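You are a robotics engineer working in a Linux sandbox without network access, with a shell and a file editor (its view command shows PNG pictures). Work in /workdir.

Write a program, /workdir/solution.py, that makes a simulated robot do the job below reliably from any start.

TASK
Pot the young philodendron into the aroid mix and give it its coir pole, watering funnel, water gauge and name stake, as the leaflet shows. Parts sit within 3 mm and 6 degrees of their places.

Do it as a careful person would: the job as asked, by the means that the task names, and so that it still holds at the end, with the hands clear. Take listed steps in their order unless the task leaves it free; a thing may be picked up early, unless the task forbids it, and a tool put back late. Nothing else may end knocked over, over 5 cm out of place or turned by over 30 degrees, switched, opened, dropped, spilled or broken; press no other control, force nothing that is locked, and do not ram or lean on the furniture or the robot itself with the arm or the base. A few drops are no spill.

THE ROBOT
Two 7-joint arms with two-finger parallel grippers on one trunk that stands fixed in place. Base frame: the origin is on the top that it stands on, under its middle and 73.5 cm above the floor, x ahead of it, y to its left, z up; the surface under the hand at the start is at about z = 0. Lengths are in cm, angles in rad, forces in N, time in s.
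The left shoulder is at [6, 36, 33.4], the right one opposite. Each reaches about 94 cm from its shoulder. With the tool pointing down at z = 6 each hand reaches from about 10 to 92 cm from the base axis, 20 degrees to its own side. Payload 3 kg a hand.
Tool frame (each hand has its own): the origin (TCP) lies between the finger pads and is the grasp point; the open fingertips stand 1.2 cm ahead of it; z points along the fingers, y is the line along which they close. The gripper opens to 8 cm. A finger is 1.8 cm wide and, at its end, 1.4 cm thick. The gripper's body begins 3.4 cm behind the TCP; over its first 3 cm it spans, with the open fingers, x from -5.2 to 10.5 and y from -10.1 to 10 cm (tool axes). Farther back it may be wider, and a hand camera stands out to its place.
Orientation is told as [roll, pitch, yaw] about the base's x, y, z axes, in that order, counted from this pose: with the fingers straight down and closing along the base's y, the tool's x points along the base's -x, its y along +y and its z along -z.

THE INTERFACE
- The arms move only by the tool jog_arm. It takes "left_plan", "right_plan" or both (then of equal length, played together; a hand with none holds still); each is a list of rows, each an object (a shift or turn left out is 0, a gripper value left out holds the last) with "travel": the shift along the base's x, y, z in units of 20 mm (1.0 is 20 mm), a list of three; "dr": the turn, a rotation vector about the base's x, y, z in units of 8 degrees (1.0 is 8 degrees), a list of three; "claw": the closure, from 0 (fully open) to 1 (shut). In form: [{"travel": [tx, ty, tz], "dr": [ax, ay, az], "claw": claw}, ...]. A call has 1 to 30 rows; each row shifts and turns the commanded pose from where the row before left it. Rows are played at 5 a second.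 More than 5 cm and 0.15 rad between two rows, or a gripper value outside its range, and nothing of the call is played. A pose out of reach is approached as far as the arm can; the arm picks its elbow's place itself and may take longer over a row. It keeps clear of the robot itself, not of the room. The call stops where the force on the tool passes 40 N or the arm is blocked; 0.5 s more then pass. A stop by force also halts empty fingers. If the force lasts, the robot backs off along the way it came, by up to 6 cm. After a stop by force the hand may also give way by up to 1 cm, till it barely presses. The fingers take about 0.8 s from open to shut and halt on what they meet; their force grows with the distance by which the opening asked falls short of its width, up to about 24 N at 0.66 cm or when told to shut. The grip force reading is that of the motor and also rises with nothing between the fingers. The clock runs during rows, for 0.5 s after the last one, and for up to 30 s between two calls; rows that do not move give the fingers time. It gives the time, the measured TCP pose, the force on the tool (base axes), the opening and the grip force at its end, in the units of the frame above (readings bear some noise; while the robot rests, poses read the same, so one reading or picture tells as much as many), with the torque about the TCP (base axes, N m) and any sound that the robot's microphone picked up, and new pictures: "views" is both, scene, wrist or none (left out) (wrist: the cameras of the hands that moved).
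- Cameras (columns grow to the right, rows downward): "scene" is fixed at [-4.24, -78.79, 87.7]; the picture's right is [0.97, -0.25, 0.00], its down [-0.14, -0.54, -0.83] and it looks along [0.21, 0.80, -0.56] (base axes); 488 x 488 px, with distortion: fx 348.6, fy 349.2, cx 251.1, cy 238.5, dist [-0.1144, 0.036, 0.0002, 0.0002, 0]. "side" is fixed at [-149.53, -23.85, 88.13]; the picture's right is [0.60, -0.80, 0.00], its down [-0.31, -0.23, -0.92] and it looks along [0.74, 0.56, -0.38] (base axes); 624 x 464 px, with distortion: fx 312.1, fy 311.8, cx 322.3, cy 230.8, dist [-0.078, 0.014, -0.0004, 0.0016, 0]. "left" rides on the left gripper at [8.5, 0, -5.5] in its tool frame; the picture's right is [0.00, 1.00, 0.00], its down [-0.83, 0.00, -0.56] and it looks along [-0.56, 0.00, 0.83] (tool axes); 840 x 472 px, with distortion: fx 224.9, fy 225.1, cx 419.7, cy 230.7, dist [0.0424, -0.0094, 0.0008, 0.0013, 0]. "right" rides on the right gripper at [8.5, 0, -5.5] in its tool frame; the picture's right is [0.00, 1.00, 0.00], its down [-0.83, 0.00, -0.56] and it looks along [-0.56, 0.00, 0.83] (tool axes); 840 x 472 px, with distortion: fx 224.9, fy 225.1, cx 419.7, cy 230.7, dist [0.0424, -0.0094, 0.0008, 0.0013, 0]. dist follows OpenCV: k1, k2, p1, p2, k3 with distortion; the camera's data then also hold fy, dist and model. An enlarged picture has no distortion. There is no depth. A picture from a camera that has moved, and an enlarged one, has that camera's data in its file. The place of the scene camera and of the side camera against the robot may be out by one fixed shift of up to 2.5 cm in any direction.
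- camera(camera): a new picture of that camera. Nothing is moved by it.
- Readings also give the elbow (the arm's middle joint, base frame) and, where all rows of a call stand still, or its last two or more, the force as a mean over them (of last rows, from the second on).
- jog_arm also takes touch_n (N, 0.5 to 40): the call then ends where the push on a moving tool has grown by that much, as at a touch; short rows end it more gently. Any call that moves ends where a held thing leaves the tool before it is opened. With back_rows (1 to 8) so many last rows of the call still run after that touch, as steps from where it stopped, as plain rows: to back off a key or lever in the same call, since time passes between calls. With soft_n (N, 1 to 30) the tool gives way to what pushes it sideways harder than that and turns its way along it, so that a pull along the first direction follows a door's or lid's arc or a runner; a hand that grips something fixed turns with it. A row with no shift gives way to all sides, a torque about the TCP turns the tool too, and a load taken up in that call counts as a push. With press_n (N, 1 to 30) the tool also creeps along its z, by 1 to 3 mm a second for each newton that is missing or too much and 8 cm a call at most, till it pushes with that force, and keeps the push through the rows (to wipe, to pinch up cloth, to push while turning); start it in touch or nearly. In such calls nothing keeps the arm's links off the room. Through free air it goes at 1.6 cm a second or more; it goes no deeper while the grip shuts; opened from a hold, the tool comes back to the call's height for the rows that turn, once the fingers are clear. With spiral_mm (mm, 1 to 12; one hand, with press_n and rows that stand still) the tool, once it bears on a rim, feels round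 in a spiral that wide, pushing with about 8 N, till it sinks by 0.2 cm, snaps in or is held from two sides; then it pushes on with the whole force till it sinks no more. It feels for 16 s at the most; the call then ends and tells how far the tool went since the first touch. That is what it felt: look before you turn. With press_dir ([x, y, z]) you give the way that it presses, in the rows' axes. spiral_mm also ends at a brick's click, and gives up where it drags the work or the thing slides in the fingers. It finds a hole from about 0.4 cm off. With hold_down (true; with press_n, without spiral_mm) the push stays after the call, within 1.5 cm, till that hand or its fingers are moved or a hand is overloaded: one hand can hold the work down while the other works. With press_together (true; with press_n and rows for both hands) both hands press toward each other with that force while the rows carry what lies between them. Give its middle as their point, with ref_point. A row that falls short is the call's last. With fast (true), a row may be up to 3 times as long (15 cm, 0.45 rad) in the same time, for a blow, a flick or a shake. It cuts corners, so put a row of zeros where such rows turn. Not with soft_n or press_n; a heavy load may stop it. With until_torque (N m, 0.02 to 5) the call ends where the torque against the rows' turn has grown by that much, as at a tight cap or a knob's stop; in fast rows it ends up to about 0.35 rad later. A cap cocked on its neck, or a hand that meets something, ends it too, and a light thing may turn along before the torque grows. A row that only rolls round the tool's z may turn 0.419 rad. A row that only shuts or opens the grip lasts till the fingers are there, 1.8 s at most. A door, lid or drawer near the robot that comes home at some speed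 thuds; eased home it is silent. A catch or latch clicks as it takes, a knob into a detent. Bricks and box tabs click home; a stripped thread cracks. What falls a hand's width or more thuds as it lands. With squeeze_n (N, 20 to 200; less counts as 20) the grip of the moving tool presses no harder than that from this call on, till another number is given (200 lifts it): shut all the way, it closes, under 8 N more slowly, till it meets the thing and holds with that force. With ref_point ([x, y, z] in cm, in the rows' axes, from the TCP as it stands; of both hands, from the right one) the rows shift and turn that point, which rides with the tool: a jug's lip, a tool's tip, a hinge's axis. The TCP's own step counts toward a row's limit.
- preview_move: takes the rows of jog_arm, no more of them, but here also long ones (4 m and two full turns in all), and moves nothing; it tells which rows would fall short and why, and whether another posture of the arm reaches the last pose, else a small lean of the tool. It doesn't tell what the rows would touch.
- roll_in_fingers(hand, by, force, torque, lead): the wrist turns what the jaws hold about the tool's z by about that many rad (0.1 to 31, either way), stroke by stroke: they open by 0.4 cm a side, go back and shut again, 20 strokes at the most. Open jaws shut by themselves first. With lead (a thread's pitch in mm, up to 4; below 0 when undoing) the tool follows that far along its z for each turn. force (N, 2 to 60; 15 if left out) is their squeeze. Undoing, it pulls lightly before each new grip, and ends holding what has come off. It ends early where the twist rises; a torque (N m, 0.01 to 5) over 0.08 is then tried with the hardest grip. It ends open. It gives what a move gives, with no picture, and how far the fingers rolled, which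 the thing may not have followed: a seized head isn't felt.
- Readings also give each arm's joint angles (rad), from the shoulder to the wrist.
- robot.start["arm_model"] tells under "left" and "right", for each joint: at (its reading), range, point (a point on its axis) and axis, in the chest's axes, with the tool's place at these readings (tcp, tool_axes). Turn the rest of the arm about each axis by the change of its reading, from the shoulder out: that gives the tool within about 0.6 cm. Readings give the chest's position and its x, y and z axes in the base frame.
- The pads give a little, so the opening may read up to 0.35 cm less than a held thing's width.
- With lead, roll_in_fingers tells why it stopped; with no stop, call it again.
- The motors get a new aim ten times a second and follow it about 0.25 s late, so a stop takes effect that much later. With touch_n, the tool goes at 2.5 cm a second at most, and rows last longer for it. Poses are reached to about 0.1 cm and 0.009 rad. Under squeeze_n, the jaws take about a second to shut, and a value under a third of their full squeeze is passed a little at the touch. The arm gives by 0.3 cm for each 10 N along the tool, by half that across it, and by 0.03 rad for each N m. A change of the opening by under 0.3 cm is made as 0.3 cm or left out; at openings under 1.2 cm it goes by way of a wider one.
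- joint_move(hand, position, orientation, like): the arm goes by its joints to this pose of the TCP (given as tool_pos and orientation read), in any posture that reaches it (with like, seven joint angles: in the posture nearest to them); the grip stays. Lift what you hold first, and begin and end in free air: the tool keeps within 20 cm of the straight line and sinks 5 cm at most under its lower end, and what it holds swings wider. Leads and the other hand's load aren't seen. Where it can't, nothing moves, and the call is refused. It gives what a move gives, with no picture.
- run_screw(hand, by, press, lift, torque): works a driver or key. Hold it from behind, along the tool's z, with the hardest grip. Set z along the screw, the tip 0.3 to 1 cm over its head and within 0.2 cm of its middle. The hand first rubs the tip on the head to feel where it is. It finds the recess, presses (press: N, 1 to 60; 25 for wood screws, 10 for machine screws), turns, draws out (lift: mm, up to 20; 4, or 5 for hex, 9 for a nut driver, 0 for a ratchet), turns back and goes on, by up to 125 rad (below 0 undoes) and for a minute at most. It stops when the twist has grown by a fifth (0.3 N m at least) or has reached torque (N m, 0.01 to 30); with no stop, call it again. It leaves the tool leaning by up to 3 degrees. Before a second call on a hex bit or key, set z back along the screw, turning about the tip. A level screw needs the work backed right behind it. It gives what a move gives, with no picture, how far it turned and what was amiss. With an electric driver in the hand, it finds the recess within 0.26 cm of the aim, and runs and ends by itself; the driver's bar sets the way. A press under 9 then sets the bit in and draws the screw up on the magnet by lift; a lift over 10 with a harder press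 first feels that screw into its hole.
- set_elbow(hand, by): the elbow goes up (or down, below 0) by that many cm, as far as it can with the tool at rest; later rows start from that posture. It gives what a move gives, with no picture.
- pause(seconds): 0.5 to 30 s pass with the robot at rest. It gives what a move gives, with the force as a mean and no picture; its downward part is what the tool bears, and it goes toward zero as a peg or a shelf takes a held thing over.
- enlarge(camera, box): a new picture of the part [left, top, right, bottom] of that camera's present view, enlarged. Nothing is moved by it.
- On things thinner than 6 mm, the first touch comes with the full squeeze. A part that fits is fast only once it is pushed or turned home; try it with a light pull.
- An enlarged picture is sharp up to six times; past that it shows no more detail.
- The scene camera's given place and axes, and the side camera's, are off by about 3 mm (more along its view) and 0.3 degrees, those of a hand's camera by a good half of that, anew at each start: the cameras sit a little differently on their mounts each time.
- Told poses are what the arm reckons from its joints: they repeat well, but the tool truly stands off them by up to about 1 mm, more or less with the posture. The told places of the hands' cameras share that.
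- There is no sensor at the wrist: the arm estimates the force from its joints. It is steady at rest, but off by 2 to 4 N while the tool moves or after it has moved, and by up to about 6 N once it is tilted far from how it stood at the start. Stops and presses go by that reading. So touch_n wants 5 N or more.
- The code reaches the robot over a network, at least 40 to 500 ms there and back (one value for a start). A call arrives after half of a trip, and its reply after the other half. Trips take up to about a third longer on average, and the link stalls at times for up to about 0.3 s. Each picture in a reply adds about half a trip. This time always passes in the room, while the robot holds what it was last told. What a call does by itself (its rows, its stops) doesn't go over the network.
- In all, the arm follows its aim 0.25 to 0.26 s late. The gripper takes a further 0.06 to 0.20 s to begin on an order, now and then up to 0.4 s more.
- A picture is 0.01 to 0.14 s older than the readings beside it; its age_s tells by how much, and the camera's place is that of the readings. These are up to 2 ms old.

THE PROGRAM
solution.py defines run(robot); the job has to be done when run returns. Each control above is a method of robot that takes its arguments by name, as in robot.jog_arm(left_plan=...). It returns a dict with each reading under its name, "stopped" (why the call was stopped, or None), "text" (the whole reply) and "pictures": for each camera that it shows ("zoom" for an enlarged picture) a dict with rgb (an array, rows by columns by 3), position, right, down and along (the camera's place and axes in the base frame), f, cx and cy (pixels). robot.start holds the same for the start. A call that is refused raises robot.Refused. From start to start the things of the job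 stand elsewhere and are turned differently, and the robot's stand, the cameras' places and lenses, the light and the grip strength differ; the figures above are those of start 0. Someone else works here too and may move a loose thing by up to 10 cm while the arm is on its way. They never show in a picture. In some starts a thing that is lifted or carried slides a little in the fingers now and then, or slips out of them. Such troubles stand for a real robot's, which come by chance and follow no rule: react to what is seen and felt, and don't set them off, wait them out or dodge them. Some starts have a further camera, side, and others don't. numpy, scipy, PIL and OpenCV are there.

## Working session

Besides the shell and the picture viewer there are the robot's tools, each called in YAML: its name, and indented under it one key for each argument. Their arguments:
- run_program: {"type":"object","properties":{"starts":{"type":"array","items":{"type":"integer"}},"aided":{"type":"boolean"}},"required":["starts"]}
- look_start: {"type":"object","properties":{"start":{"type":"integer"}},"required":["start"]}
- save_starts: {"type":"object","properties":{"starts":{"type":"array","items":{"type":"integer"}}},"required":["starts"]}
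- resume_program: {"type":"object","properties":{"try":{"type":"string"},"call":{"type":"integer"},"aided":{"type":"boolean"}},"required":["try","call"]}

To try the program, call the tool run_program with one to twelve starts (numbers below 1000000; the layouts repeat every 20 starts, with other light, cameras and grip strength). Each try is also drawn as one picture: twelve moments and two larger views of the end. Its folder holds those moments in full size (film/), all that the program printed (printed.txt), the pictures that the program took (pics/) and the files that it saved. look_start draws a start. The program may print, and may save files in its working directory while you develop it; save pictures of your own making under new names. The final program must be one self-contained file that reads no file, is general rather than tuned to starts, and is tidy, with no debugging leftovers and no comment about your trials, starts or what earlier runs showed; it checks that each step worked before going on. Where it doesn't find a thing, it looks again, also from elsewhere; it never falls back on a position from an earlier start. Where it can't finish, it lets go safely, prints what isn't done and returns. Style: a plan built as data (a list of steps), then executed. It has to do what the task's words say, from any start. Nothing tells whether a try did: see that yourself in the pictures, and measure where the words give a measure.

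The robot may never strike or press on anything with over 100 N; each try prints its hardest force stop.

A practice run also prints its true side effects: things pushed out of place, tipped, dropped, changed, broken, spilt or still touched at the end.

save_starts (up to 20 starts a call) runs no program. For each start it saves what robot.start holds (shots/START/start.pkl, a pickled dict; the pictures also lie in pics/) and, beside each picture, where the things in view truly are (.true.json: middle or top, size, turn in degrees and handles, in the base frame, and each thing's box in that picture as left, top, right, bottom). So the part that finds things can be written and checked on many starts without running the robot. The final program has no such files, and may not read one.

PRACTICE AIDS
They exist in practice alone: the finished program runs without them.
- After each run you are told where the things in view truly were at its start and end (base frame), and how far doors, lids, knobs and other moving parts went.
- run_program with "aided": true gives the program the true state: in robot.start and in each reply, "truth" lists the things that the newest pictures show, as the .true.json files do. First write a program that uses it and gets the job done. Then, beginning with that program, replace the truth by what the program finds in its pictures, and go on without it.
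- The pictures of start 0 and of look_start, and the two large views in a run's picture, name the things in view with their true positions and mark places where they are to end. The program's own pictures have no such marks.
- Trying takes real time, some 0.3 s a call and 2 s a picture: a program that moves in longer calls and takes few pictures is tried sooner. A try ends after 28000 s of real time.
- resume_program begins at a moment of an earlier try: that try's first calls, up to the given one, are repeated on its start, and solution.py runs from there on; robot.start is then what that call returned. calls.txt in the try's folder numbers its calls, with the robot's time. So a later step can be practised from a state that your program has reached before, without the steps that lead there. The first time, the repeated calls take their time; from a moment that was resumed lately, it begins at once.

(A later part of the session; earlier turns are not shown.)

```bash
cd /workdir && cat dev/src/x_cfg.py dev/src/x_drop.py && cat dev/src/6_scout.py dev/src/7_job.py
```

```text
DROP_PARTS = ['water gauge'] * 2 + ['first pole section', 'second pole section', 'third pole section'] + ['funnel'] * 2
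SKIP = []
SEED = 'd'
LIFT_SHARE = 0.7


# ---- practice drops (dev only)
import random
DROP = DROP_PARTS.copy(); CURRENT = ''
_glide, _carry, _do = Hand.glide, Job.carry, Job.do
def carry(self, move, name):
    global CURRENT
    CURRENT = name
    return _carry(self, move, name)
def glide(self, goal, pace=None, **options):
    start = self.stance
    rnd = random.Random(repr(SPY.start['left_tool_pos']) + CURRENT + SEED + str(len(DROP)))
    way = goal - start
    if rnd.random() < LIFT_SHARE and self.load and CURRENT in DROP and way[2] > 6:
        DROP.remove(CURRENT)
        _glide(self, start + way * max(0.0, rnd.uniform(0.2, 1) - 4 / way[2]), pace)
        step = [0, 0, 1.0]
        self.jog([{'travel': step}, {'travel': step, 'claw': max(0, 1 - (self.width + 1.2) / 8)}, {'travel': step}, {'travel': step}])
        print('DEV dropped', CURRENT, self.stance[:3])
        self.jog([{'claw': 1.0}] * 2); self.settle()
    if self.load and CURRENT in DROP and np.linalg.norm((goal - start)[:2]) > 6:
        DROP.remove(CURRENT)
        n = np.linalg.norm(way[:2]); centre = SPY.bench.planter.at[:2, 3]
        far = [t for t in np.linspace(0.05, 1, 20) if np.linalg.norm((start + t * way)[:2] - centre) > 11] or [0.05]
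        t = rnd.choice(far)
        _glide(self, start + way * max(0.0, t - 4 / n), pace)
        step = (way[:3] / n * 1.0).tolist()
        self.jog([{'travel': step}, {'travel': step, 'claw': max(0, 1 - (self.width + 1.2) / 8)}, {'travel': step}, {'travel': step}, {'travel': step}])
        print('DEV dropped', CURRENT, self.stance[:3])
        self.jog([{'claw': 1.0}] * 2)
        return 'the held thing left the tool'
    return _glide(self, goal, pace, **options)
def do(self, step):
    if step.part in SKIP: return
    try: _do(self, step)
    except Hopeless as e: print('HOPELESS', step.part, e); self.let_go(); SKIP.append(step.part)
Hand.glide, Job.carry, Job.do = glide, carry, do
_review = Scout.review
def execute(self, plan):
    self.scout.find_planter()
    for step in plan: self.do(step)
Job.execute = execute


# ---------------------------------------------------------------- finding the things

SURE_NEAR, SURE_AFAR, SURE_SEATED, BEYOND_DOUBT = 0.17, 0.235, 0.27, 0.36
LOOSE_SHAPES = (PLANT, POLE, FUNNEL, REST, HOLDER, GAUGE)


def doubt(shift=0.4, height=0.03, lean=0.0, turn=0.1):
    """How far a pose may be out, along and about the base's axes."""
    return shift, shift, height, lean, lean, turn


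def usual_doubt(thing):
    if thing.shape is PLANTER or thing.shape is HOLDER:
        return doubt(turn=0.03)
    if thing.is_sunk:
        return doubt(0.15, turn=0.05)
    return doubt(height=0.2, lean=0.1) if thing.leans else doubt()


def confirm(view, shape, at, spread, reach=0.35):
    """Refines a pose and gives it with a measure of how sure it is that the shape is there."""
    support, at = locate(view, shape, at, spread, reach)
    return support * math.sqrt(max(0, view.match(shape, at, 0.1)[0])), at


def stake_in(view, holder):
    """How sure it is that the stake stands in its holder, where it may lean to either side."""
    return max(confirm(view, STAKE.above(HOLDER_DEPTH), holder.at @ IN_HOLDER @ pose(roll=lean),
                       doubt(0.1, lean=0.04, turn=0.03))[0] for lean in (0, -0.05, 0.05))


class Scout:
    """Takes the hands about, one at a time, and keeps the bench's record true by their cameras.

    Places are for the left hand and mirrored for the right; stations are counted from the planter.
    """

    PARKED = (38, 56, 38)
    OVERVIEWS = ((46, 8, 36), (54, 24, 40), (36, 24, 40))
    SEARCH_STATIONS = ((17, 23, 31), (0, 33, 30), (22, 12, 38), (-6, 16, 38))
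    REVIEW_STATIONS = ((5, 20, 44), (14, 16, 44), (0, 28, 40))

    def __init__(self, robot):
        self.hands = [Hand(robot, side) for side in ('left', 'right')]
        self.bench = Bench()
        self.stations = deque(self.SEARCH_STATIONS)

    def follow(self, hand, goal):
        """Takes a hand to a goal by the first route that its arm can follow, and tells whether there was one."""
        route = next(filter(hand.can_follow, self.bench.routes(hand, goal)), [])
        for stance in route:
            hand.move(stance)
        return bool(route)

    def park(self, hand):
        goal = np.r_[np.multiply(self.PARKED, (1, hand.outward, 1)), 0, 0, 0]
        if gulf(goal, hand.stance) > 1 and not self.follow(hand, goal):
            hand.unwind(goal)

    def travel(self, hand, goal):
        for other in self.hands:
            if other is not hand:
                self.park(other)
        if not self.follow(hand, goal):
            self.park(hand)
            if not self.follow(hand, goal):
                hand.shunned.append(goal)
                raise Trouble(f'the {hand.side} hand finds no way there')

    def look(self, hand, points):
        view = hand.look(points)
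        view.cover(self.bench.fitted.values()).learn_board_colour(self.bench.top())
        return view

    def look_down(self, hand, place, area):
        """A picture of an area from a place, with the camera looking straight down."""
        stance = np.r_[place, 0, math.acos(hand.lens[2, 2]), 0]
        while self.bench.board and self.bench.strain(hand, stance[None], 8)[0] > 0.5 and stance[2] < 50:
            stance = raised(stance, 3)
        self.travel(hand, stance)
        if not hand.calibrated:
            hand.calibrate()
        hand.open(8)
        return self.look(hand, area)

    def overviews(self, hands):
        """Pictures of the whole bench."""
        for x, y, z in self.OVERVIEWS:
            for hand in hands:
                with contextlib.suppress(Trouble):
                    yield self.look_down(hand, (x, y * hand.outward, z), lattice((10, -70, 0), (70, 70, 0), 99))

    def round_trip(self, stations, hands, area):
        """Pictures from stations round the planter; area(hand) gives the points to take in."""
        for ahead, aside, height in stations:
            for hand in hands:
                x, y = self.bench.planter.at[:2, 3]
                with contextlib.suppress(Trouble):
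                    yield self.look_down(hand, (x + ahead, y + aside * hand.outward, height), area(hand))

    def find_planter(self):
        bench = self.bench
        for view in self.overviews(self.hands):
            for spot in view.spots(*PLANTER.mark, BOARD_THICKNESS)[:4]:
                at = next(search(view, PLANTER, spot, lambda _: BOARD_THICKNESS))[1]
                sure, at = confirm(view, PLANTER, at, doubt())
                if sure > SURE_NEAR:
                    bench.shift(bench.fitted.setdefault('planter', Thing(PLANTER, at)), at)
                    if not bench.board:
                        at = view.match(BOARD, at, 6.0)[1]
                        bench.board = Thing(BOARD, locate(view, BOARD, at, doubt(1.0, 0, turn=0.25), 1.5)[1])
                    self.take_stock(view)
                    return
        raise Hopeless('the planter was not found')

    def find_leaflet(self, view):
        """Places the leaflet behind the board, if a picture shows a corner of its foot."""
        guesses = [self.bench.board.at @ pose(aside, 19.5, -BOARD_THICKNESS) for aside in range(-12, 13, 2)]
        sure, at = by_score(confirm(view, LEAFLET, guess, doubt(1.5, 0, turn=0.05), 1.5) for guess in guesses)[0]
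        if sure > SURE_AFAR and view.shows(moved(at, LEAFLET.points[::2] * (1.1, 1, 1))):
            self.bench.leaflet = Thing(LEAFLET, at)

    def identify(self, view, shape, spot, fallen):
        """How sure it is that a shape stands, or lies, at a spot of a picture, and its pose there."""
        sure, at = by_score(confirm(view, shape, at, usual_doubt(Thing(shape, at))) if score > 0.16 else (0.0, at)
                            for score, at in search(view, shape, spot, self.bench.floor, fallen))[0]
        if fallen:
            return sure - 0.04, at
        if shape.falls and SURE_AFAR < sure < BEYOND_DOUBT:
            return by_score([(sure, at), self.identify(view, shape, spot, True)])[0]
        return sure, at

    def spot(self, view, shape, fallen=False):
        """The things of a shape that a picture shows on the bench, standing or fallen."""
        bench, found = self.bench, []
        for spot in view.spots(*shape.mark, bench.level)[:8]:
            point = view.ray(spot, bench.level + 2)
            if bench.on_board(point, -14 if shape.grips else 1) and view.shows(point[None]):
                sure, at = self.identify(view, shape, spot, fallen)
                thing = Thing(shape, at)
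                on_edge = bench.on_board(thing.middle, -0.5) and not bench.on_board(thing.middle, 0.5)
                if sure > SURE_AFAR and (not thing.fallen or view.shows(thing.points) > 0.75 and not on_edge):
                    found.append(thing)
                    view = view.cover([thing])
        return found

    def take_stock(self, view, wanted=None):
        """Brings the list of loose things up to date, and gives those of the wanted shape that show."""
        def missing(shape, things):
            there = sum(thing.shape is shape for thing in [*things, *bench.fitted.values()])
            return there < max(1, sum(step.shape is shape for step in PLAN))

        bench, seen = self.bench, []
        parts = [part for part in bench.fitted.values() if part.seat]
        view = view.cover([Thing(PLANTER_TOP, bench.planter.at), *parts])
        if not bench.leaflet:
            self.find_leaflet(view)
        for shape in LOOSE_SHAPES:
            seen += self.spot(view.cover(seen), shape) if missing(shape, seen) else []
        for holder in [thing for thing in seen if thing.shape is HOLDER and missing(STAKE, seen)]:
            if holder.at[:3, 0] @ bench.board.at[:3, 0] < 0:
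                holder.at = holder.at @ pose(yaw=math.pi)
            if stake_in(view, holder) > SURE_AFAR:
                seen.append(Thing(STAKE, holder.at @ IN_HOLDER, Seat(holder, IN_HOLDER, HOLDER_DEPTH)))
        if wanted and missing(wanted, seen):
            seen += self.spot(view.cover(seen), wanted, fallen=True)
        view = view.cover(seen)
        hidden = [old for old in bench.loose if view.shows(old.points) < 0.7 or not old.shape.grips]
        bench.loose = list(seen)
        for old in hidden:
            is_distinct = all(apart(old.at, new.at) > 3 for new in seen if new.shape is old.shape)
            if is_distinct and missing(old.shape, bench.loose):
                bench.loose.append(old)
        return [thing for thing in seen if thing.shape is wanted]

    def find(self, shape):
        """Loose things of a shape, freshly seen; it looks first on the side where one last was."""
        def own_side(hand):
            return lattice((-18, -2, 0), (25, 48, 0), 99) * (1, hand.outward, 1) + middle * (1, 1, 0)

        middle = self.bench.planter.middle
        last = [thing.middle[1] - middle[1] for thing in self.bench.loose if thing.shape is shape]
        hands = sorted(self.hands, key=lambda hand: -hand.outward * np.mean(last) if last else abs(hand.stance[1]))
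        for view in self.round_trip(self.stations, hands, own_side):
            found = self.take_stock(view, shape)
            if found:
                return found
        raise Hopeless(f'no {shape.name} was found')

    def recognise(self, view, thing, spread=None):
        """Corrects a thing's pose by a picture, and tells whether it is there."""
        shape, eye = thing.showing, view.camera[:3, 3]
        others = [other for other in self.bench.things() if other.is_sunk and other is not thing]
        view = view.cover([other for other in others if other.hides(thing, eye)] + view.hand.loads())
        guesses = [thing.seat.at, thing.at] if thing.is_sunk else [thing.at, view.match(shape, thing.at, 1.2)[1]]
        guesses += [thing.at @ pose(yaw=turn) for turn in (-0.1, 0.1, -0.2, 0.2) if thing.shape is PLANT]
        sure, at = 0.0, thing.at
        for guess in guesses:
            trial = confirm(view, shape, guess, spread or usual_doubt(thing))
            sure, at = trial if trial[0] > sure + 0.02 else (sure, at)
        is_there = sure > (SURE_SEATED if thing.is_sunk else SURE_NEAR)
        if is_there:
            self.bench.shift(thing, at)
        return is_there

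    def sight(self, hand, thing, spread=None):
        """Looks at a thing from where the hand is. What stands in the holder is placed by that."""
        if thing.is_sunk and thing.seat.base.shape is HOLDER:
            holder = thing.seat.base
            view = self.look(hand, np.r_[thing.points, holder.points])
            return self.recognise(view, holder) and stake_in(view, holder) > SURE_NEAR
        return self.recognise(self.look(hand, moved(thing.at, thing.showing.points)), thing, spread)

    def review(self, parts):
        """Looks from all sides till some parts have been seen on their seats, and forgets those that aren't.

        A part that bears another one counts as seen with it.
        """
        def area(_):
            return np.concatenate([thing.points for thing in self.bench.fitted.values()])

        for view in self.round_trip(self.REVIEW_STATIONS, sorted(self.hands, key=lambda h: abs(h.stance[1])), area):
            if not self.recognise(view, self.bench.planter):
                self.find_planter()
                continue
            for part in parts[::-1]:
                if part in parts and self.recognise(view, part, doubt(0.2, 0.05, 0.01, 0.05)):
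                    while part in parts:
                        parts.remove(part)
                        part = part.seat.base
            if not parts:
                return
        for part in parts:
            self.bench.remove(part)


# ---------------------------------------------------------------- doing the steps

class Job:
    """Carries out the steps of the plan and checks each of them."""

    TRIES = 16
    OVER = 3.2
    MOST_SLIDE = 1.4

    def __init__(self, robot):
        self.scout = Scout(robot)
        self.bench = self.scout.bench
        self.way_back = None

    def is_done(self, step):
        return step.part in self.bench.fitted and self.bench.fitted[step.part].misfit() < 1

    def do(self, step):
        for hand in self.scout.hands:
            hand.shunned.clear()
        for _ in range(self.TRIES):
            if self.is_done(step):
                return
            if step.base not in self.bench.fitted:
                raise Hopeless(f'the {step.base} is not in its place')
            seat = Seat(self.bench.fitted[step.base], step.offset, step.depth)
            try:
                askew = self.bench.fitted.get(step.part)
                things = [askew] if askew else self.scout.find(step.shape)
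                move = self.bench.next_move(self.scout.hands, things, seat)
                if move:
                    self.carry(move, step.part)
                else:
                    self.shove(things)
            except Trouble as trouble:
                print(f'{step.part}: {trouble}')
                with contextlib.suppress(Trouble):
                    self.recover(step, seat)
        if not self.is_done(step):
            raise Hopeless(f'the {step.part} could not be fitted')

    def recover(self, step, seat):
        """After a failed try: frees the hands and, if it happened at the planter, looks how that stands."""
        near = any(math.dist(hand.stance[:2], seat.at[:2, 3]) < 9 for hand in self.scout.hands)
        self.let_go()
        self.scout.stations.rotate(-1)
        if near:
            self.scout.review([self.bench.fitted.setdefault(step.part, Thing(step.shape, seat.at, seat))])

    def shove(self, things):
        """Pushes one of some things, which no hand can take where they are, into the open."""
        for thing in things:
            push = not thing.is_sunk and self.bench.shove(self.scout.hands, thing)
            if push:
                hand, start, end = push
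                hand.open(0)
                self.scout.travel(hand, raised(start, HOVER))
                hand.move(start, 1.0, touch_n=8)
                hand.glide(end, 1.0, touch_n=10)
                hand.move(hand.stance + (start - end) / gulf(start, end))
                hand.move(raised(hand.stance, HOVER), 1.0)
                thing.at = pose(*(end - start)[:3] / 2) @ thing.at
                return
        raise Trouble('no hand can take it there')

    def carry(self, move, name):
        thing, hand, grasp, seat = move
        self.approach(hand, grasp, seat)
        self.take(hand, thing, grasp)
        self.put(hand, seat, grasp.place)
        part = Thing(thing.shape, hand.tool @ hand.load.at, seat)
        hand.release()
        hand.move(way_out(hand.stance, thing, seat), 1.0)
        if seat.base not in self.bench.fitted.values():
            self.bench.loose.append(part)
            return
        self.bench.fitted[name] = part
        if not self.scout.sight(hand, part, doubt(0.3, 0.1, 0.03, 0.075)):
            raise Trouble('it does not show in its place')
        if self.bench.fitted[name].misfit() < 1 and part.shape.is_round:
            part.at = seat.at

    def approach(self, hand, grasp, seat):
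        """Brings a hand near a thing and makes sure that its arm can do the whole move from there."""
        if not hand.calibrated and not any(hand.calibrated for _ in self.scout.overviews([hand])):
            print(f'The {hand.side} camera is used as it is said to sit.')
        self.scout.travel(hand, backed(grasp.pick, HOVER))
        hand.open(grasp.grip.opening)
        taking = [[grasp.pick, raised(grasp.pick, HOVER)]]
        putting = (route + [grasp.place, backed(grasp.place, HOVER)]
                   for route in self.bench.routes(hand, raised(grasp.place, seat.depth + self.OVER)))
        for stance, ways in ((grasp.pick, taking), (grasp.place, putting)):
            if not any(map(hand.can_follow, ways)):
                hand.shunned.append(stance)
                raise Trouble(f'the {hand.side} arm would fall short')

    def take(self, hand, thing, grasp):
        """Comes to a thing along the fingers, looking on the way, grips it and lifts it."""
        for back in (HOVER / 2, 0) if thing.fallen else (HOVER / 2, 0, 0):
            if not self.scout.sight(hand, thing):
                raise Trouble('it is no longer where it was')
            pick = hand.arm.stance(thing.at @ grasp.hold, grasp.pick)
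            if gulf(pick, grasp.pick) > 1.5:
                raise Trouble('it has been moved')
            if hand.glide(backed(pick, back), 1.0, touch_n=8) and gulf(pick, hand.stance) > 0.4:
                hand.shunned.append(pick)
                raise Trouble('something is in the way of the fingers')
        if thing not in self.bench.fitted.values():
            self.way_back = thing.seat or self.bench.on_top(thing.at), pick
        self.bench.remove(thing)
        hand.grip(thing, grasp)
        hand.move(raised(hand.stance, 3.5), 1.0)
        if hand.see_load() > self.MOST_SLIDE:
            raise Trouble('it has slid to the fingertips')

    def put(self, hand, seat, near):
        """Carries the load over a seat, looks at both and lowers it home; near is about the stance for that."""
        def home():
            goal = seat.at
            if hand.load.shape.is_round:
                goal = goal @ pose(yaw=heading(inverse(goal) @ tool_poses(near)[0] @ hand.load.at))
            return hand.arm.stance(goal @ inverse(hand.load.at), near)

        spots = np.mgrid[-0.6:0.61:0.03, -0.6:0.61:0.03].reshape(2, -1).T
        chance = (1 + (spots ** 2).sum(1) / 0.2 ** 2) ** -2
        aside = 3.5 * (seat.base.shape is POLE) * np.array([math.cos(near[5]), math.sin(near[5]), 0, 0, 0, 0])
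        for _ in range(4):
            self.scout.travel(hand, raised(home(), seat.depth + self.OVER) + aside)
            if seat.depth and not self.scout.sight(hand, seat.base):
                raise Trouble(f'the {seat.base.shape.name} is not where it was')
            hand.see_load()
            hand.move(raised(home(), seat.depth + self.OVER), 1.0)
            for _ in range(4):
                gap = self.lower(hand, home() + np.r_[spots[chance.argmax()], 0, 0, 0, 0], seat.depth)
                if gap < max(0.7, 0.4 * seat.depth):
                    return
                if abs(gap - seat.depth) > 0.6:
                    break
                missed = (hand.loads()[0].at - seat.at)[:2, 3]
                chance *= 1 - 0.85 * np.exp(-0.5 * ((spots - missed) ** 2).sum(1) / 0.14 ** 2)
            hand.move(raised(hand.stance, self.OVER), 0.8)
        raise Trouble('it does not go home')

    @staticmethod
    def lower(hand, home, depth):
        """Lowers the load till it bears, and gives how far that is short of home."""
        hand.move(raised(home, depth + 0.6), 1.0)
        hand.settle()
        hand.move(raised(home, depth + 0.6))
        hand.glide(raised(hand.stance, -depth - 1.3), 0.18, touch_n=6)
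        gap = hand.stance[2] - home[2]
        if gap > 0.25:
            on_edge = depth > 0 and abs(gap - depth) < 0.5
            if on_edge:
                hand.stir()
            hand.glide(raised(hand.stance, -gap - 0.6), 0.18, touch_n=6 if on_edge else 9)
        return hand.stance[2] - home[2]

    def put_back(self, hand):
        """Takes the load to where it came from, or else down onto what is under it."""
        seat, near = self.way_back
        hand.settle()
        if gulf(hand.stance, raised(near, 2)) < 2:
            hand.glide(near, 0.25, touch_n=6)
            return
        try:
            self.put(hand, seat, near)
        except Trouble:
            if hand.load:
                hand.glide(raised(hand.stance, -hand.stance[2]), 0.4, touch_n=6)

    def let_go(self):
        """Frees the hands, and draws them back if they are among the things."""
        for hand in self.scout.hands:
            if hand.load:
                with contextlib.suppress(Trouble):
                    self.put_back(hand)
            self.bench.loose += hand.loads()
            if hand.grasp:
                hand.release()
            if self.bench.board and self.bench.strain(hand, hand.stance[None], hand.width)[0] > 0:
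                hand.glide(backed(hand.stance, HOVER), 1.0, touch_n=12)

    def execute(self, plan):
        self.scout.find_planter()
        for step in plan:
            self.do(step)
        self.scout.review([self.bench.fitted[step.part] for step in plan])
        for step in plan:
            self.do(step)

    def withdraw(self):
        self.let_go()
        for hand in self.scout.hands:
            self.scout.park(hand)


def run(robot):
    job = Job(robot)
    for stage in (lambda: job.execute(PLAN), job.withdraw):
        try:
            stage()
        except Exception as reason:  # whatever ends the work, the hands still let go
            print(f'Stopped: {reason!r}.')
    undone = [step.part for step in PLAN if not job.is_done(step)]
    print(f'Not fitted: {", ".join(undone)}.' if undone else 'All parts are in their places.')
```

```bash
cd /workdir && cat dev/src/1_geometry.py dev/src/2_shapes.py
```

```text
"""Pots a young philodendron and fits its water gauge, name stake, coir pole and funnel.

Lengths are in cm and angles in rad. A pose is a 4 x 4 matrix; a stance is the tool's
[x, y, z, roll, pitch, yaw], with the yaw counted on past half a turn as the wrist does.
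"""
import contextlib
import copy
import functools
import itertools
import math
from collections import deque, namedtuple

import cv2
import numpy as np
from scipy.spatial.transform import Rotation

DEG = math.pi / 180
FINGERS_DOWN = np.diag([-1.0, 1.0, -1.0, 1.0])


class Trouble(Exception):
    """A try at a step did not work out."""


class Hopeless(Exception):
    """The job can't be finished."""


# ---------------------------------------------------------------- geometry

def pose(x=0.0, y=0.0, z=0.0, roll=0.0, pitch=0.0, yaw=0.0):
    matrix = np.eye(4)
    matrix[:3, :3] = Rotation.from_euler('xyz', [roll, pitch, yaw]).as_matrix()
    matrix[:3, 3] = x, y, z
    return matrix


def nudge(step):
    """The pose of a shift and a rotation vector."""
    matrix = np.eye(4)
    matrix[:3, :3] = cv2.Rodrigues(np.array(step[3:], float))[0]
    matrix[:3, 3] = step[:3]
    return matrix


def inverse(matrix):
    return np.linalg.inv(matrix)


def moved(matrix, points):
    """Points carried by a pose, or by each of a stack of poses."""
    return points @ np.swapaxes(matrix[..., :3, :3], -1, -2) + matrix[..., None, :3, 3]


def tilt(matrix):
    return math.acos(np.clip(matrix[2, 2], -1, 1))


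def heading(matrix):
    return math.atan2(matrix[1, 0] - matrix[0, 1], matrix[0, 0] + matrix[1, 1])


def wrapped(angle, around=0.0):
    return (angle - around + math.pi) % math.tau - math.pi + around


def apart(a, b):
    return float(np.linalg.norm(a[:3, 3] - b[:3, 3]))


def tool_poses(stances):
    stances = np.atleast_2d(stances)
    matrices = np.tile(np.eye(4), (len(stances), 1, 1))
    matrices[:, :3, :3] = Rotation.from_euler('xyz', stances[:, 3:]).as_matrix()
    matrices[:, :3, 3] = stances[:, :3]
    return matrices @ FINGERS_DOWN


def gulf(a, b):
    """The largest difference between two stances, a turn counted at 10 cm from its axis."""
    return (np.abs(a - b) * (1, 1, 1, 10, 10, 10)).max()


def raised(stance, by):
    return stance + np.array([0, 0, by, 0, 0, 0])


def backed(stances, by):
    """Stances drawn back along the fingers."""
    return stances - by * np.pad(tool_poses(stances)[:, :3, 2], ((0, 0), (0, 3))).reshape(stances.shape)


def lattice(low, high, spacing):
    """Points on the faces of a box."""
    axes = [np.linspace(a, b, max(2, math.ceil((b - a) / spacing) + 1)) for a, b in zip(low, high)]
    points = np.stack(np.meshgrid(*axes), -1).reshape(-1, 3)
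    return points[(np.isclose(points, low) | np.isclose(points, high)).any(1)]


# ---------------------------------------------------------------- the things

Piece = namedtuple('Piece', 'colour points bulk sharp', defaults=(True,))

# A grip: the point held, how far ahead of the TCP it lies, the tool's headings and its liked, least
# and most pitch (degrees, in the thing's axes), the opening to come and go with, the width held,
# and how far the thing twists between the pads as it is lifted.
Grip = namedtuple('Grip', 'point ahead headings pitches opening release width twist', defaults=(0,))

ANY_HEADING = tuple(range(0, 360, 15))


class Shape:
    """A thing as convex pieces, with z up from its foot.

    Its mark is a colour and a radius to spot it by. Falls are the headings it can tip over to, each with
    the angle it comes to rest at, and rescues are the grips for then. It rocks back upright from a lean of
    so many degrees. Blur is the least slide between the fingers that a picture can tell. A hollow thing
    goes over a peg.
    """

    def __init__(self, name, pieces, mark=None, grips=(), falls=(), rescues=(), rocks=0, blur=0.1,
                 is_round=False, is_soft=False, is_hollow=False):
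        self.name, self.pieces, self.mark, self.blur = name, pieces, mark, blur
        self.grips, self.falls, self.rescues, self.rocks = grips, falls, rescues, rocks
        self.is_round, self.is_soft, self.is_hollow = is_round, is_soft, is_hollow
        self.points = np.concatenate([piece.points for piece in pieces])
        self.middle = (self.points.min(0) + self.points.max(0)) / 2

    def above(self, height):
        """The shape without what lies under a height."""
        pieces = [piece._replace(points=np.maximum(piece.points, (-99, -99, height)))
                  for piece in self.pieces if piece.points[:, 2].max() > height]
        return Shape(self.name, pieces, self.mark, is_round=self.is_round)

    def skin(self):
        halves = [np.split(piece.points, 2) for piece in self.pieces]
        return np.concatenate([np.linspace(*pair, 7).reshape(-1, 3) for pair in halves])


def drum(colour, low, high, radius, top_radius=None, at=(0.0, 0.0)):
    """An upright cylinder or cone; a disc where low and high are the same."""
    top_radius = top_radius or radius
    turn = np.linspace(0, math.tau, 48 if radius > 3 else 32, endpoint=False)
    rings = [np.stack([at[0] + r * np.cos(turn), at[1] + r * np.sin(turn), np.full(len(turn), h)], 1)
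             for h, r in sorted({(low, radius), (high, top_radius)})]
    bulk = [(*at, low + (high - low) * t, radius + (top_radius - radius) * t)
            for t in np.linspace(0, 1, math.ceil((high - low) / 2) + 1)]
    return Piece(colour, np.concatenate(rings), np.array(bulk))


def block(colour, low, high, size, at=(0.0, 0.0)):
    corners = np.array([(at[0] + sx * size[0] / 2, at[1] + sy * size[1] / 2, h)
                        for h in sorted({low, high}) for sx in (-1, 1) for sy in (-1, 1)])
    radius = min(0.7, min(size) / 2 + 0.1)
    inset = np.array([0.7, 0.7, 0]) * radius
    bulk = np.unique(lattice(corners.min(0) + inset, corners.max(0) - inset, 1.5).round(1), axis=0)
    return Piece(colour, corners, np.c_[bulk, np.full(len(bulk), radius)])


def stalk(start, end, radius):
    ring = drum('stalk', 0, 0, radius).points[::4]
    bulk = np.c_[np.linspace(start, end, 4), np.full(4, radius)]
    return Piece('stalk', np.r_[ring + start, ring + end], bulk)


def leaf(base, tip, side, arch):
    along = np.linspace(0, 1, 12)[:, None] ** 1.3
    rib = base + along * np.subtract(tip, base) + np.sin(math.pi * along) * arch
    half = np.abs(np.sin(math.pi * along ** 0.61)) ** 0.85 * side
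    rim = np.concatenate([rib + half, (rib - half)[1:-1]])
    return Piece('leaf', rim, np.c_[rim[1::2], np.full(len(rim[1::2]), 0.3)])


SOIL_HEIGHT = 8.53
BOARD_THICKNESS = 0.9

PLANTER = Shape('planter', (
    drum('glaze', 0, 9.08, 6.5, 7.5)._replace(sharp=False),
    drum('rim', 9.08, 9.08, 7.5),
    drum('soil', 9.1, 9.1, 6.98),
    drum('hole', 8.5, 8.5, 2.31, at=(0, -3.1)),
    drum('white', SOIL_HEIGHT, SOIL_HEIGHT, 0.96, at=(4.8, 1.6)),
    drum('hole', SOIL_HEIGHT, SOIL_HEIGHT, 0.61, at=(4.8, 1.6)),
    block('white', SOIL_HEIGHT, SOIL_HEIGHT, (1.73, 0.95), at=(-4.7, 1.2)),
    block('hole', SOIL_HEIGHT, SOIL_HEIGHT, (1.21, 0.46), at=(-4.7, 1.2)),
    drum('green', 8.5, 8.93, 2.0, at=(0, 3.4)),
    drum('green', 8.93, 10.85, 0.7, at=(0, 3.4)),
), ('soil', 5.0))

PLANT = Shape('philodendron', (
    drum('pot', 0, 4.74, 1.97, 2.38),
    drum('soil', 4.74, 4.74, 2.24),
    stalk((0.03, -0.25, 4.6), (-0.04, -0.1, 9.63), 0.32),
    leaf((-0.01, -1.69, 9.4), (-1.05, -5.8, 9.86), (1.64, -0.56, 0.06), (-0.27, -0.07, 0.04)),
    leaf((1.24, -0.92, 10.47), (4.65, -3.28, 10.91), (0.89, 1.37, 0.01), (0.24, -0.11, 0.34)),
    leaf((-1.23, -0.62, 10.88), (-5.38, -1.94, 12.36), (0.46, -1.65, 0.02), (-0.12, 0.1, 0.55)),
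    leaf((0.13, -0.34, 12.73), (0.62, -3.57, 15.13), (1.27, 0.19, 0.07), (-0.06, 0.02, 0.44)),
), ('leaf', 2.5), (
    Grip((0.25, -1.5, 13.7), 0, (282,), (10, -5, 20), 4.4, 4.0, 2.6, -5.5),
    Grip((0.25, -1.5, 13.7), 0, (102,), (-10, -20, 5), 4.4, 4.0, 2.6, -5.5),
    Grip((0.25, -1.5, 13.7), 0, (282, 102), (10, -50, 50), 4.4, 4.0, 2.6, -5.5),
), falls=((35, 86), (80, 86), (125, 86), (180, 72), (230, 70), (292, 70), (345, 72)), rescues=(
    Grip((0, -0.2, 6.2), 0.5, ANY_HEADING, (85, 55, 95), 3.2, 4.0, 0.6),
), rocks=18, is_soft=True)

GAUGE = Shape('water gauge', (
    drum('white', 0, 2.66, 0.59),
    drum('white', 2.66, 3.47, 1.01),
    drum('clear', 3.47, 7.5, 0.81),
    drum('red', 4.26, 4.87, 0.5),
), ('red', 0.5), (
    Grip((0, 0, 6.4), 0, ANY_HEADING, (10, -50, 55), 4.0, 3.0, 1.6),
), falls=((0, 93),), rescues=(
    Grip((0, 0, 5.5), 0, ANY_HEADING, (70, -105, 105), 3.6, 3.0, 1.6),
), is_round=True)

STAKE = Shape('name stake', (
    block('bamboo', 0, 5.0, (1.2, 0.42)),
    block('bamboo', 5.0, 7.1, (3.5, 0.42)),
), ('bamboo', 1.0), (
    Grip((-0.45, 0, 6.2), 0, (0, 180), (20, -55, 60), 2.4, 1.6, 0.42),
), falls=((0, 76), (90, 90), (0, 0), (0, 180)), rescues=(
    Grip((-0.5, 0, 6.0), 0, (0, 180), (-35, -105, 105), 3.0, 1.6, 0.42),
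    Grip((0, 0, 6.05), 0, (90, 270), (70, -105, 105), 5.4, 4.8, 3.6),
    Grip((0, 0, 1.5), 0, (0, 180), (150, 125, 165), 3.0, 2.4, 0.42),
), blur=0.35)

POLE = Shape('pole section', (
    drum('coir', 0, 6.95, 2.15),
    drum('clay', 6.95, 6.95, 2.14),
    drum('green', 6.95, 8.86, 0.7),
), ('coir', 2.0), (
    Grip((0, 0, 5.9), 0, ANY_HEADING, (10, -55, 55), 6.8, 5.6, 4.2),
), falls=((0, 90),), rescues=(
    Grip((0, 0, 5.0), 0, ANY_HEADING, (70, -105, 105), 6.8, 5.6, 4.2),
), rocks=15, is_round=True, is_hollow=True)

FUNNEL = Shape('funnel', (
    drum('hole', 0, 0, 0.75),
    drum('green', 0, 2.45, 1.58),
    drum('green', 2.45, 4.79, 1.6, 2.58),
    drum('shade', 4.79, 4.79, 2.26),
), ('green', 2.0), (
    Grip((0, 0, 1.85), 0, ANY_HEADING, (0, -5, 5), 7.4, 7.0, 3.2),
    Grip((0, 0, 4.7), 0.35, ANY_HEADING, (15, -50, 50), 7.6, 6.6, 5.15),
), falls=((0, 78), (0, 180)), rescues=(
    Grip((0, 0, 4.6), 0, ANY_HEADING, (60, -105, 105), 7.6, 6.6, 5.15),
    Grip((0, 0, 1.2), 0, ANY_HEADING, (150, 135, 165), 5.6, 5.0, 3.2),
), rocks=15, is_round=True, is_hollow=True)

HOLDER = Shape('stake holder', (block('wood', 0, 2.55, (5.0, 3.0)),), ('wood', 1.5))
REST = Shape('drilled block', (block('wood', 0, 2.55, (4.0, 4.0)), drum('hole', 2.55, 2.55, 0.7)), ('wood', 1.5))
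BOARD = Shape('board', (block('board', 0, 0, (88.0, 32.5)),))
LEAFLET_SLOPE = 60 * DEG
LEAFLET = Shape('leaflet', (
    Piece('white', moved(pose(roll=LEAFLET_SLOPE), block('white', 0, 0, (42.4, 30.6), at=(0, 15.3)).points), None),
))
PLANTER_TOP = Shape('planter top', PLANTER.pieces[1:2])
IN_HOLDER = pose(z=0.4)
HOLDER_DEPTH = 2.15


class Seat(namedtuple('Seat', 'base offset depth')):
    """A place on another thing, and how deep a part goes in or on there."""

    @property
    def at(self):
        return self.base.at @ self.offset


class Thing:
    """A shape, the pose of its foot and, if it has one, its seat."""

    def __init__(self, shape, at, seat=None):
        self.shape, self.at, self.seat = shape, at, seat

    @property
    def points(self):
        return moved(self.at, self.shape.points)

    @property
    def middle(self):
        return moved(self.at, self.shape.middle[None])[0]

    @property
    def is_sunk(self):
        """Whether it sits in a hole or over a peg."""
        return self.seat is not None and self.seat.depth > 0

    @property
    def showing(self):
        """The shape without what is sunk in its seat."""
        return self.shape.above(self.seat.depth) if self.is_sunk and not self.shape.is_hollow else self.shape

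    @property
    def fallen(self):
        return tilt(self.at) > 10 * DEG

    @property
    def leans(self):
        """Whether it lies otherwise than it would on a flat top."""
        angles = np.radians([angle for _, angle in self.shape.falls])
        return self.fallen and (self.shape.is_soft or (np.abs(angles - tilt(self.at)) > DEG).all())

    def misfit(self):
        """How far the thing is off its seat, where 1 is the most that is let pass."""
        off = inverse(self.seat.at) @ self.at
        shift = moved(off, self.shape.middle[None])[0] - self.shape.middle
        turn = 0 if self.shape.is_round else abs(heading(off))
        return max(math.hypot(*shift[:2]) / 0.45, abs(shift[2]) / 0.35, tilt(off) / (5 * DEG), turn / (4 * DEG))

    def hides(self, other, eye):
        """Whether this thing would be in front, where it and another show at the same spot."""
        if self.seat and self.seat.base is other:
            return True
        if other.seat and other.seat.base is self:
            return False
        return np.linalg.norm(self.middle - eye) < np.linalg.norm(other.middle - eye)

    def columns(self):
        """Rows of x, y, top and radius: what a hand coming from above has to miss."""
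        bulk = np.concatenate([piece.bulk for piece in self.shape.pieces])
        points = moved(self.at, bulk[:, :3])
        points[:, 2] += bulk[:, 3] * math.sin(tilt(self.at))
        return np.c_[points, bulk[:, 3]]


# ---------------------------------------------------------------- the plan

# A step: the part, what it goes on, its place in that thing's axes, and how deep it goes in or on.
Step = namedtuple('Step', 'part shape base offset depth')

PLAN = (
    Step('philodendron', PLANT, 'planter', pose(0, -3.12, 5.6), 2.9),
    Step('water gauge', GAUGE, 'planter', pose(4.8, 1.6, 5.8), 2.75),
    Step('name stake', STAKE, 'planter', pose(-4.7, 1.2, 5.6), 2.95),
    Step('first pole section', POLE, 'planter', pose(0, 3.4, 9.0), 2.0),
    Step('second pole section', POLE, 'first pole section', pose(z=7.0), 2.0),
    Step('third pole section', POLE, 'second pole section', pose(z=7.0), 2.0),
    Step('funnel', FUNNEL, 'third pole section', pose(z=7.0), 2.0),
)
```

```bash
cd /workdir && cat dev/src/5_bench.py
```

```text
# ---------------------------------------------------------------- keeping clear

Grasp = namedtuple('Grasp', 'cost grip hold pick place')

# A move: the thing, the hand that takes it, the grasp, and the seat that it is put on.
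Move = namedtuple('Move', 'thing hand grasp seat')

HOVER = 6.0
TURNS = np.radians((0, 45, -45, 90, -90, 135, -135, 180))


def way_out(stances, thing, seat):
    """Where a hand goes when it has put a thing on a seat: back along the fingers, but level from under leaves."""
    if thing.shape.is_soft and thing.fallen and tilt(seat.at) < 45 * DEG:
        return stances + (backed(stances, 1.6 * HOVER) - stances) * (1, 1, 0, 0, 0, 0)
    return backed(stances, HOVER)


def holds(thing, grip, floor):
    """A grip's tool poses in the thing's axes, by pitch and heading, and the cost of each.

    They are raised as far as the fingertips need to stay off the floor.
    """
    liked, least, most = grip.pitches
    pitches = np.arange(least, most + 1, 5)
    poses = np.array([[pose(*grip.point, 0, pitch * DEG, yaw * DEG) @ FINGERS_DOWN @ pose(z=-grip.ahead)
                       for yaw in grip.headings] for pitch in pitches])
    for row in poses:
        steepest = min(thing.at @ row, key=lambda tool: tool[2, 2])
        tips = moved(steepest, np.array([(-0.9, 0, 1.2), (0.9, 0, 1.2)]))
        row[:] = row @ pose(*steepest[2, :3] * max(0, floor + 0.05 - tips[:, 2].min()))
    cost = np.zeros(poses.shape[:2]) + np.abs(pitches - liked)[:, None] / 8
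    points = moved(inverse(poses), thing.shape.skin[::1 if thing.fallen else 2])
    for opening, back in [(grip.width + 0.3, 0)] + [(grip.opening, back) for back in (0, 1.5, 3, 4.5)]:
        for low, high in hand_boxes(opening):
            cost[((points + (0, 0, back) > low) & (points + (0, 0, back) < high)).all(-1).any(-1)] = np.inf
    return poses, cost


class Bench:
    """What stands where, and which ways are free."""

    NEAREST_EASEL = 18.3

    def __init__(self):
        self.board = self.leaflet = None
        self.fitted = {}
        self.loose = []

    @property
    def planter(self):
        return self.fitted['planter']

    @property
    def level(self):
        return self.board.at[2, 3]

    def on_board(self, points, margin=0.0):
        return (np.abs((points - self.board.at[:3, 3]) @ self.board.at[:3, :2]) < BOARD.points[-1, :2] - margin).all(-1)

    def floor(self, points):
        return self.level - BOARD_THICKNESS * ~self.on_board(points)

    def top(self):
        """Points all over the board or, till that is found, over the top in front of the robot."""
        at = self.board.at if self.board else pose(33, yaw=90 * DEG)
        return moved(at, lattice(BOARD.points[0], BOARD.points[-1], 2.0))

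    def things(self):
        return [*self.fitted.values(), *self.loose]

    def shift(self, thing, at):
        """Gives a thing a new pose; what is seated on it goes along."""
        change, thing.at = at @ inverse(thing.at), at
        for other in self.things():
            if other.seat and other.seat.base is thing:
                self.shift(other, change @ other.at)

    def remove(self, thing):
        self.loose = [other for other in self.loose if other is not thing]
        self.fitted = {name: other for name, other in self.fitted.items() if other is not thing}

    def on_top(self, at):
        """A pose on the board or the table, as a seat."""
        return Seat(self.board, inverse(self.board.at) @ at, 0.0)

    def stops(self, thing, ways):
        """Seats in the open where a thing can be put down, turned in one of some ways, to be taken anew."""
        spots = moved(self.board.at, np.mgrid[-36:37:3, -7:3:3, :1].reshape(3, -1).T)
        others = np.concatenate([other.columns() for other in self.things() if other is not thing])
        room = (np.linalg.norm(spots[:, None, :2] - others[:, :2], axis=2) - others[:, 3]).min(1)
        merit = np.minimum(room, 11) - 0.12 * np.linalg.norm(spots - thing.middle, axis=1)
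        places = []
        for _ in range(3):
            places.append(spots[merit.argmax()])
            merit[np.linalg.norm(spots - places[-1], axis=1) < 9] = -np.inf
        return [self.on_top(grounded(thing.shape, pose(*(place - Thing(thing.shape, at).middle)) @ at, self.floor))
                for at in ways for place in places]

    def stands(self, thing):
        """Stops that leave a thing standing or, if it is upside down, at least on its side.

        A thing may be let go at a lean from which it rocks to there by itself.
        """
        shape = thing.shape
        if tilt(thing.at) > 150 * DEG:
            return self.stops(thing, [pose(pitch=112 * DEG, yaw=turn) for turn in TURNS])
        if shape is STAKE:
            return [Seat(holder, IN_HOLDER @ pose(yaw=turn), HOLDER_DEPTH) for holder in self.loose
                    for turn in (0, math.pi) if holder.shape is HOLDER and thing.fallen]
        if thing.fallen and not shape.rocks:
            return []
        return self.stops(thing, [pose(yaw=turn) @ tipped(shape, thing.at, lean * DEG)
                                  for lean in sorted({0, shape.rocks * thing.fallen})
                                  for turn in (TURNS if lean or not shape.is_round else [0])])

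    def beds(self, thing):
        """Stops that leave a lying thing as it lies, but turned."""
        return self.stops(thing, [pose(yaw=turn) @ thing.at for turn in TURNS if tilt(thing.at) < 150 * DEG])

    def easel_gaps(self, points):
        """How far points are from the leaflet's easel; till its ends have been seen, it runs all along the board."""
        at = self.leaflet.at if self.leaflet else self.board.at @ pose(y=self.NEAREST_EASEL, z=-BOARD_THICKNESS)
        along, behind, up = np.moveaxis(moved(inverse(at), points), -1, 0)
        slope = up * math.cos(LEAFLET_SLOPE) - behind * math.sin(LEAFLET_SLOPE)
        beside = np.abs(along) - LEAFLET.points[-1, 0] if self.leaflet else -np.inf
        return np.maximum(np.maximum(slope, up - LEAFLET.points[-1, 2]), beside) - 0.5

    def clearance(self, centres, radii, skip=None, ample=3.0):
        """For each row of balls, the least gap to the things and the easel, or else what counts as ample."""
        if not self.board:
            return (centres[..., 2] - radii).min(1) - LEAFLET.points[-1, 2]
        gaps = np.minimum(self.easel_gaps(centres) - radii, ample)
        x, y, z = np.moveaxis(centres, -1, 0)
        for thing in self.things():
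            if thing is not skip:
                columns = thing.columns()
                middle = columns.mean(0)
                extent = (np.linalg.norm(columns[:, :2] - middle[:2], axis=1) + columns[:, 3]).max() + radii + ample
                near = (x - middle[0]) ** 2 + (y - middle[1]) ** 2 < extent ** 2
                near &= z < columns[:, 2].max() + radii + ample
                offsets = (centres[near][:, None] - columns[:, :3]).astype(np.float32)
                out = np.maximum(np.hypot(offsets[..., 0], offsets[..., 1]) - columns[:, 3].astype(np.float32), 0)
                reach = np.hypot(out, np.maximum(offsets[..., 2], 0)).min(1)
                gaps[near] = np.minimum(gaps[near], reach - radii[near.nonzero()[1]])
        return gaps.min(1)

    def strain(self, hand, stances, opening, skip=None):
        """How tight each stance is: 0 with room all round, infinite where it can't be taken."""
        centres, radii, room = hand.balls(stances, opening)
        gap = self.clearance(centres, radii, skip)
        low = (centres[..., 2] - radii - self.floor(centres)).min(1)
        tight = (3 - gap) ** 2 + 20 * np.maximum(0, 0.9 - gap) ** 2 + 100 * np.maximum(0, 0.25 - room) ** 2
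        return np.where((gap > 0.1) & (low > 0.03) & (room > 0.03), tight, np.inf)

    def judge(self, hand, tools, cost, opening, skip):
        """The stance for each tool pose, by the better way round for the wrist, and its strain.

        The hand has to be able to come to the stance along its fingers, and to rise from it.
        """
        poses = tools.reshape(-1, 4, 4)
        slant = np.abs(poses[:, 2, 1])
        worthwhile = (-poses[:, 2, 2] > math.cos(76 * DEG)) & (slant < 0.5) & np.isfinite(cost.ravel())
        poses = np.where(worthwhile[:, None, None], poses, FINGERS_DOWN)
        stances = hand.arm.stances(poses)
        strains = np.full(len(poses), np.inf)
        for lean in (0, 35 * DEG, -35 * DEG):
            other = hand.arm.stances(poses, lean)
            rows = np.flatnonzero(worthwhile & ((np.abs(other[:, 5] - stances[:, 5]) > 1) | (lean == 0)))
            if len(rows):
                strain = self.strain(hand, other[rows], opening, skip)
                for back, up in ((HOVER, 0), (HOVER / 2, 0), (HOVER / 2, 6)):
                    live = np.flatnonzero(np.isfinite(strain))
                    way = raised(backed(other[rows[live]], back), up)
                    strain[live[np.isinf(self.strain(hand, way, opening, skip))]] = np.inf
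                better = rows[strain < strains[rows]]
                stances[better], strains[rows] = other[better], np.minimum(strain, strains[rows])
        return stances.reshape(*cost.shape, 6), (strains + 12 * slant).reshape(cost.shape)

    def picks(self, hand, thing):
        """For each grip: its tool poses in the thing's axes, and the stance and cost of taking the thing so."""
        picks = []
        for rank, grip in enumerate(thing.shape.rescues if thing.fallen else thing.shape.grips):
            poses, cost = holds(thing, grip, self.floor(thing.middle))
            stances, strain = self.judge(hand, thing.at @ poses, cost, grip.opening, thing)
            picks.append((grip, poses, stances, cost + strain + 6 * rank))
        return picks

    def grasp(self, hand, thing, picks, seat):
        """The best of the picks that also lets the hand put the thing on a seat, or None."""
        options = []
        for grip, poses, takes, at_take in picks:
            usable = np.isfinite(at_take).any(1, keepdims=True) if thing.shape.is_round else np.isfinite(at_take)
            if not usable.any():
                continue
            usable = np.where(usable, np.zeros(at_take.shape), np.inf)
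            places, at_place = self.judge(hand, seat.at @ poses, usable, grip.release, thing)
            live = np.isfinite(at_place)
            if thing.fallen and live.any():
                at_place[live] += self.strain(hand, way_out(places[live], thing, seat), grip.release, thing) / 3
            swing = np.abs(takes[:, :, None, 5] - places[:, None, :, 5])
            total = at_take[:, :, None] + (at_place + 0.1 * np.abs(places[..., 5]))[:, None] + 0.3 * swing
            if not thing.shape.is_round:
                total += np.where(np.eye(len(grip.headings)), 0, np.inf)
            for p, i, j in np.argwhere(np.isfinite(total)):
                options.append(Grasp(total[p, i, j], grip, poses[p, i], takes[p, i], places[p, j]))
        return min(options, key=lambda option: option.cost, default=None)

    def moves(self, hands, things, seats):
        """For each seat that one of some things can be taken to, the best move there."""
        def is_across(hand, thing):
            return hand.outward * (thing.middle - self.planter.middle)[1] < 0

        picks = functools.cache(self.picks)
        for seat in seats:
            options = [(0.1 * apart(thing.at, seat.at) + 8 * is_across(hand, thing), thing, hand)
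                       for thing in things for hand in hands]
            best, least = None, np.inf
            for bother, thing, hand in sorted(options, key=lambda option: option[0]):
                grasp = bother + 2 < least and self.grasp(hand, thing, picks(hand, thing), seat)
                if grasp and bother + grasp.cost < least:
                    best, least = Move(thing, hand, grasp, seat), bother + grasp.cost
            if best:
                yield best

    def next_move(self, hands, things, seat):
        """The best move towards a seat: straight there, or to a stop from which the thing gets further; or None."""
        def leads_on(move):
            shape, at = move.thing.shape, move.seat.at
            rest = min([0] + [angle * DEG for _, angle in shape.falls], key=lambda angle: abs(angle - tilt(at)))
            bench, thing = copy.copy(self), Thing(shape, grounded(shape, tipped(shape, at, rest), self.floor))
            bench.remove(move.thing)
            return any(bench.moves(hands, [thing], bench.stands(thing) * thing.fallen + [seat]))

        def to_stops(seats, things):
            return (move for thing in things for move in self.moves(hands, [thing], seats(thing)))

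        fallen = [thing for thing in things if thing.fallen]
        return next(itertools.chain(
            self.moves(hands, [thing for thing in things if not thing.fallen], [seat]),
            filter(leads_on, to_stops(self.stands, things)),
            self.moves(hands, [thing for thing in fallen if not thing.shape.is_soft], [seat]),
            to_stops(self.stands, fallen),
            filter(leads_on, to_stops(self.beds, fallen)),
        ), None)

    def slides(self, thing):
        """Bearings, with a first and a last point for the fingertips, that push a thing to where a hand has room."""
        columns = thing.columns()
        balls, radii = np.c_[columns[:, :2], columns[:, 2] - columns[:, 3]], columns[:, 3]
        middle = np.average(balls, 0, radii ** 3)
        floor = self.floor(middle)
        across = np.cross(thing.at[:3, 2], (0, 0, 1))
        hand = middle + np.outer(np.arange(-9, 10, 3), across) + (0, 0, 3)
        skin = moved(thing.at, thing.shape.skin) - middle
        options = []
        for bearing in heading(thing.at) + np.radians(ANY_HEADING):
            way = np.array([math.cos(bearing), math.sin(bearing), 0])
            shifts = np.arange(21)[:, None] * way
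            ends = middle + shifts
            room = self.clearance(balls + shifts[:, None], radii, thing, ample=9)
            free = (room > min(room[0], 0.5) - 0.4) & (self.floor(ends + 3 * way) == floor) & self.on_board(ends, -9)
            room += 2 * self.clearance(hand + shifts[:, None], np.full(len(hand), 2.0), thing, ample=4)
            outside = np.abs(moved(inverse(self.board.at), ends)[:, :2] + (0, 2)) - (36, 4)
            room -= np.linalg.norm(np.maximum(0, outside), axis=1)
            gain = (room - room[0]) * np.minimum.accumulate(free) - 0.1 * np.arange(len(room))
            front = (skin @ way)[np.linalg.norm(np.cross(skin, way), axis=1) < 1.5].min(initial=0)
            start = middle + way * (((balls - middle) @ way - radii).min() - 2.2)
            rolling = thing.shape.is_round * abs(way @ across)
            if gain.max() > 0.5:
                end = ends[gain.argmax()] + way * (front - 1.2)
                options.append((gain.max() * (1 - 0.6 * rolling), (bearing, start, end)))
        return [option for _, option in by_score(options)]

    def shove(self, hands, thing):
        """The hand, with its first and last stance, whose shut fingertips best push a thing into the open, or None."""
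        for bearing, start, end in self.slides(thing):
            line = np.linspace(start, end, 4)
            line[:, 2] = max(self.floor(line + aside).max() for aside in lattice((-2, -2, 0), (2, 2, 0), 9)) + 1.6
            lifts = (0, 0.6 * (start[2] - self.floor(thing.middle)))
            pitches, turns = np.radians(range(-60, 61, 20)), np.radians(range(0, 360, 30))
            ways = np.array(list(itertools.product(lifts, pitches, turns)))
            tools = np.array([pose(*line[0] + (0, 0, lift), 0, pitch, bearing + turn) for lift, pitch, turn in ways])
            awkward = 2 * ways[:, 0] + np.abs(ways[:, 1]) + 3 * np.abs(np.sin(2 * ways[:, 2]))
            best, least = None, np.inf
            for hand in hands:
                stances, cost = self.judge(hand, tools @ FINGERS_DOWN, awkward, 0, None)
                for step in line[1:] - line[0]:
                    live = np.isfinite(cost)
                    cost[live] += self.strain(hand, stances[live] + (*step, 0, 0, 0), 0, thing) / 3
                i = (cost + awkward).argmin()
                if cost[i] + awkward[i] < least:
                    best, least = (hand, stances[i], stances[i] + (*end - start, 0, 0, 0)), cost[i] + awkward[i]
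            if best:
                return best
        return None

    def routes(self, hand, goal):
        """Lists of stances that lead to a free height, across and on to a goal; those with room in the joints first."""
        start = hand.stance
        between = (start + goal) / 2
        out = np.r_[between[:2] - hand.arm.points[0, :2], 0, 0, 0, 0]
        out /= np.linalg.norm(out)
        upright = between * (1, 1, 1, 0, 0, 1)
        vias = between, upright, between + 8 * out, upright + 8 * out, upright + 16 * out, upright - 8 * out
        tight = []
        for via, height in itertools.product(vias, sorted((start[2], goal[2]), reverse=True)):
            across = np.r_[np.linspace(start, via, 13), np.linspace(via, goal, 13)[1:]]
            across[:, 2] = height
            across[:, 2] += self.headroom(hand, across)
            route = [across[0], *[across[12]] * (via is not between), across[-1], goal]
            room = hand.balls(across, hand.width)[2].min()
            if room > 0.04:
                yield route
            else:
                tight.append((room, route))
        yield from (route for _, route in by_score(tight))

    def headroom(self, hand, stances):
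        """How much higher a row of stances has to be to pass over everything, with the hand's load."""
        centres, radii, _ = hand.balls(stances, hand.width)
        if hand.load:
            carried = moved(tool_poses(stances) @ hand.load.at, hand.load.shape.points[::3])
            centres, radii = np.concatenate([centres, carried], 1), np.r_[radii, np.full(carried.shape[1], 0.7)]
        last, wanted = len(stances) - 1, None
        for extra in np.arange(0, 40, 1.5):
            gaps = self.clearance(centres + (0, 0, extra), radii)
            if self.board:
                gaps = np.minimum(gaps, (centres[..., 2] + extra - radii).min(1) - self.level)
            if wanted is None:
                wanted = np.interp(range(last + 1), (0, 3, last - 3, last), (gaps[0], 2.5, 2.5, gaps[-1])).clip(1, 2.5)
            if (gaps > wanted - 0.01).all():
                break
        return extra
```

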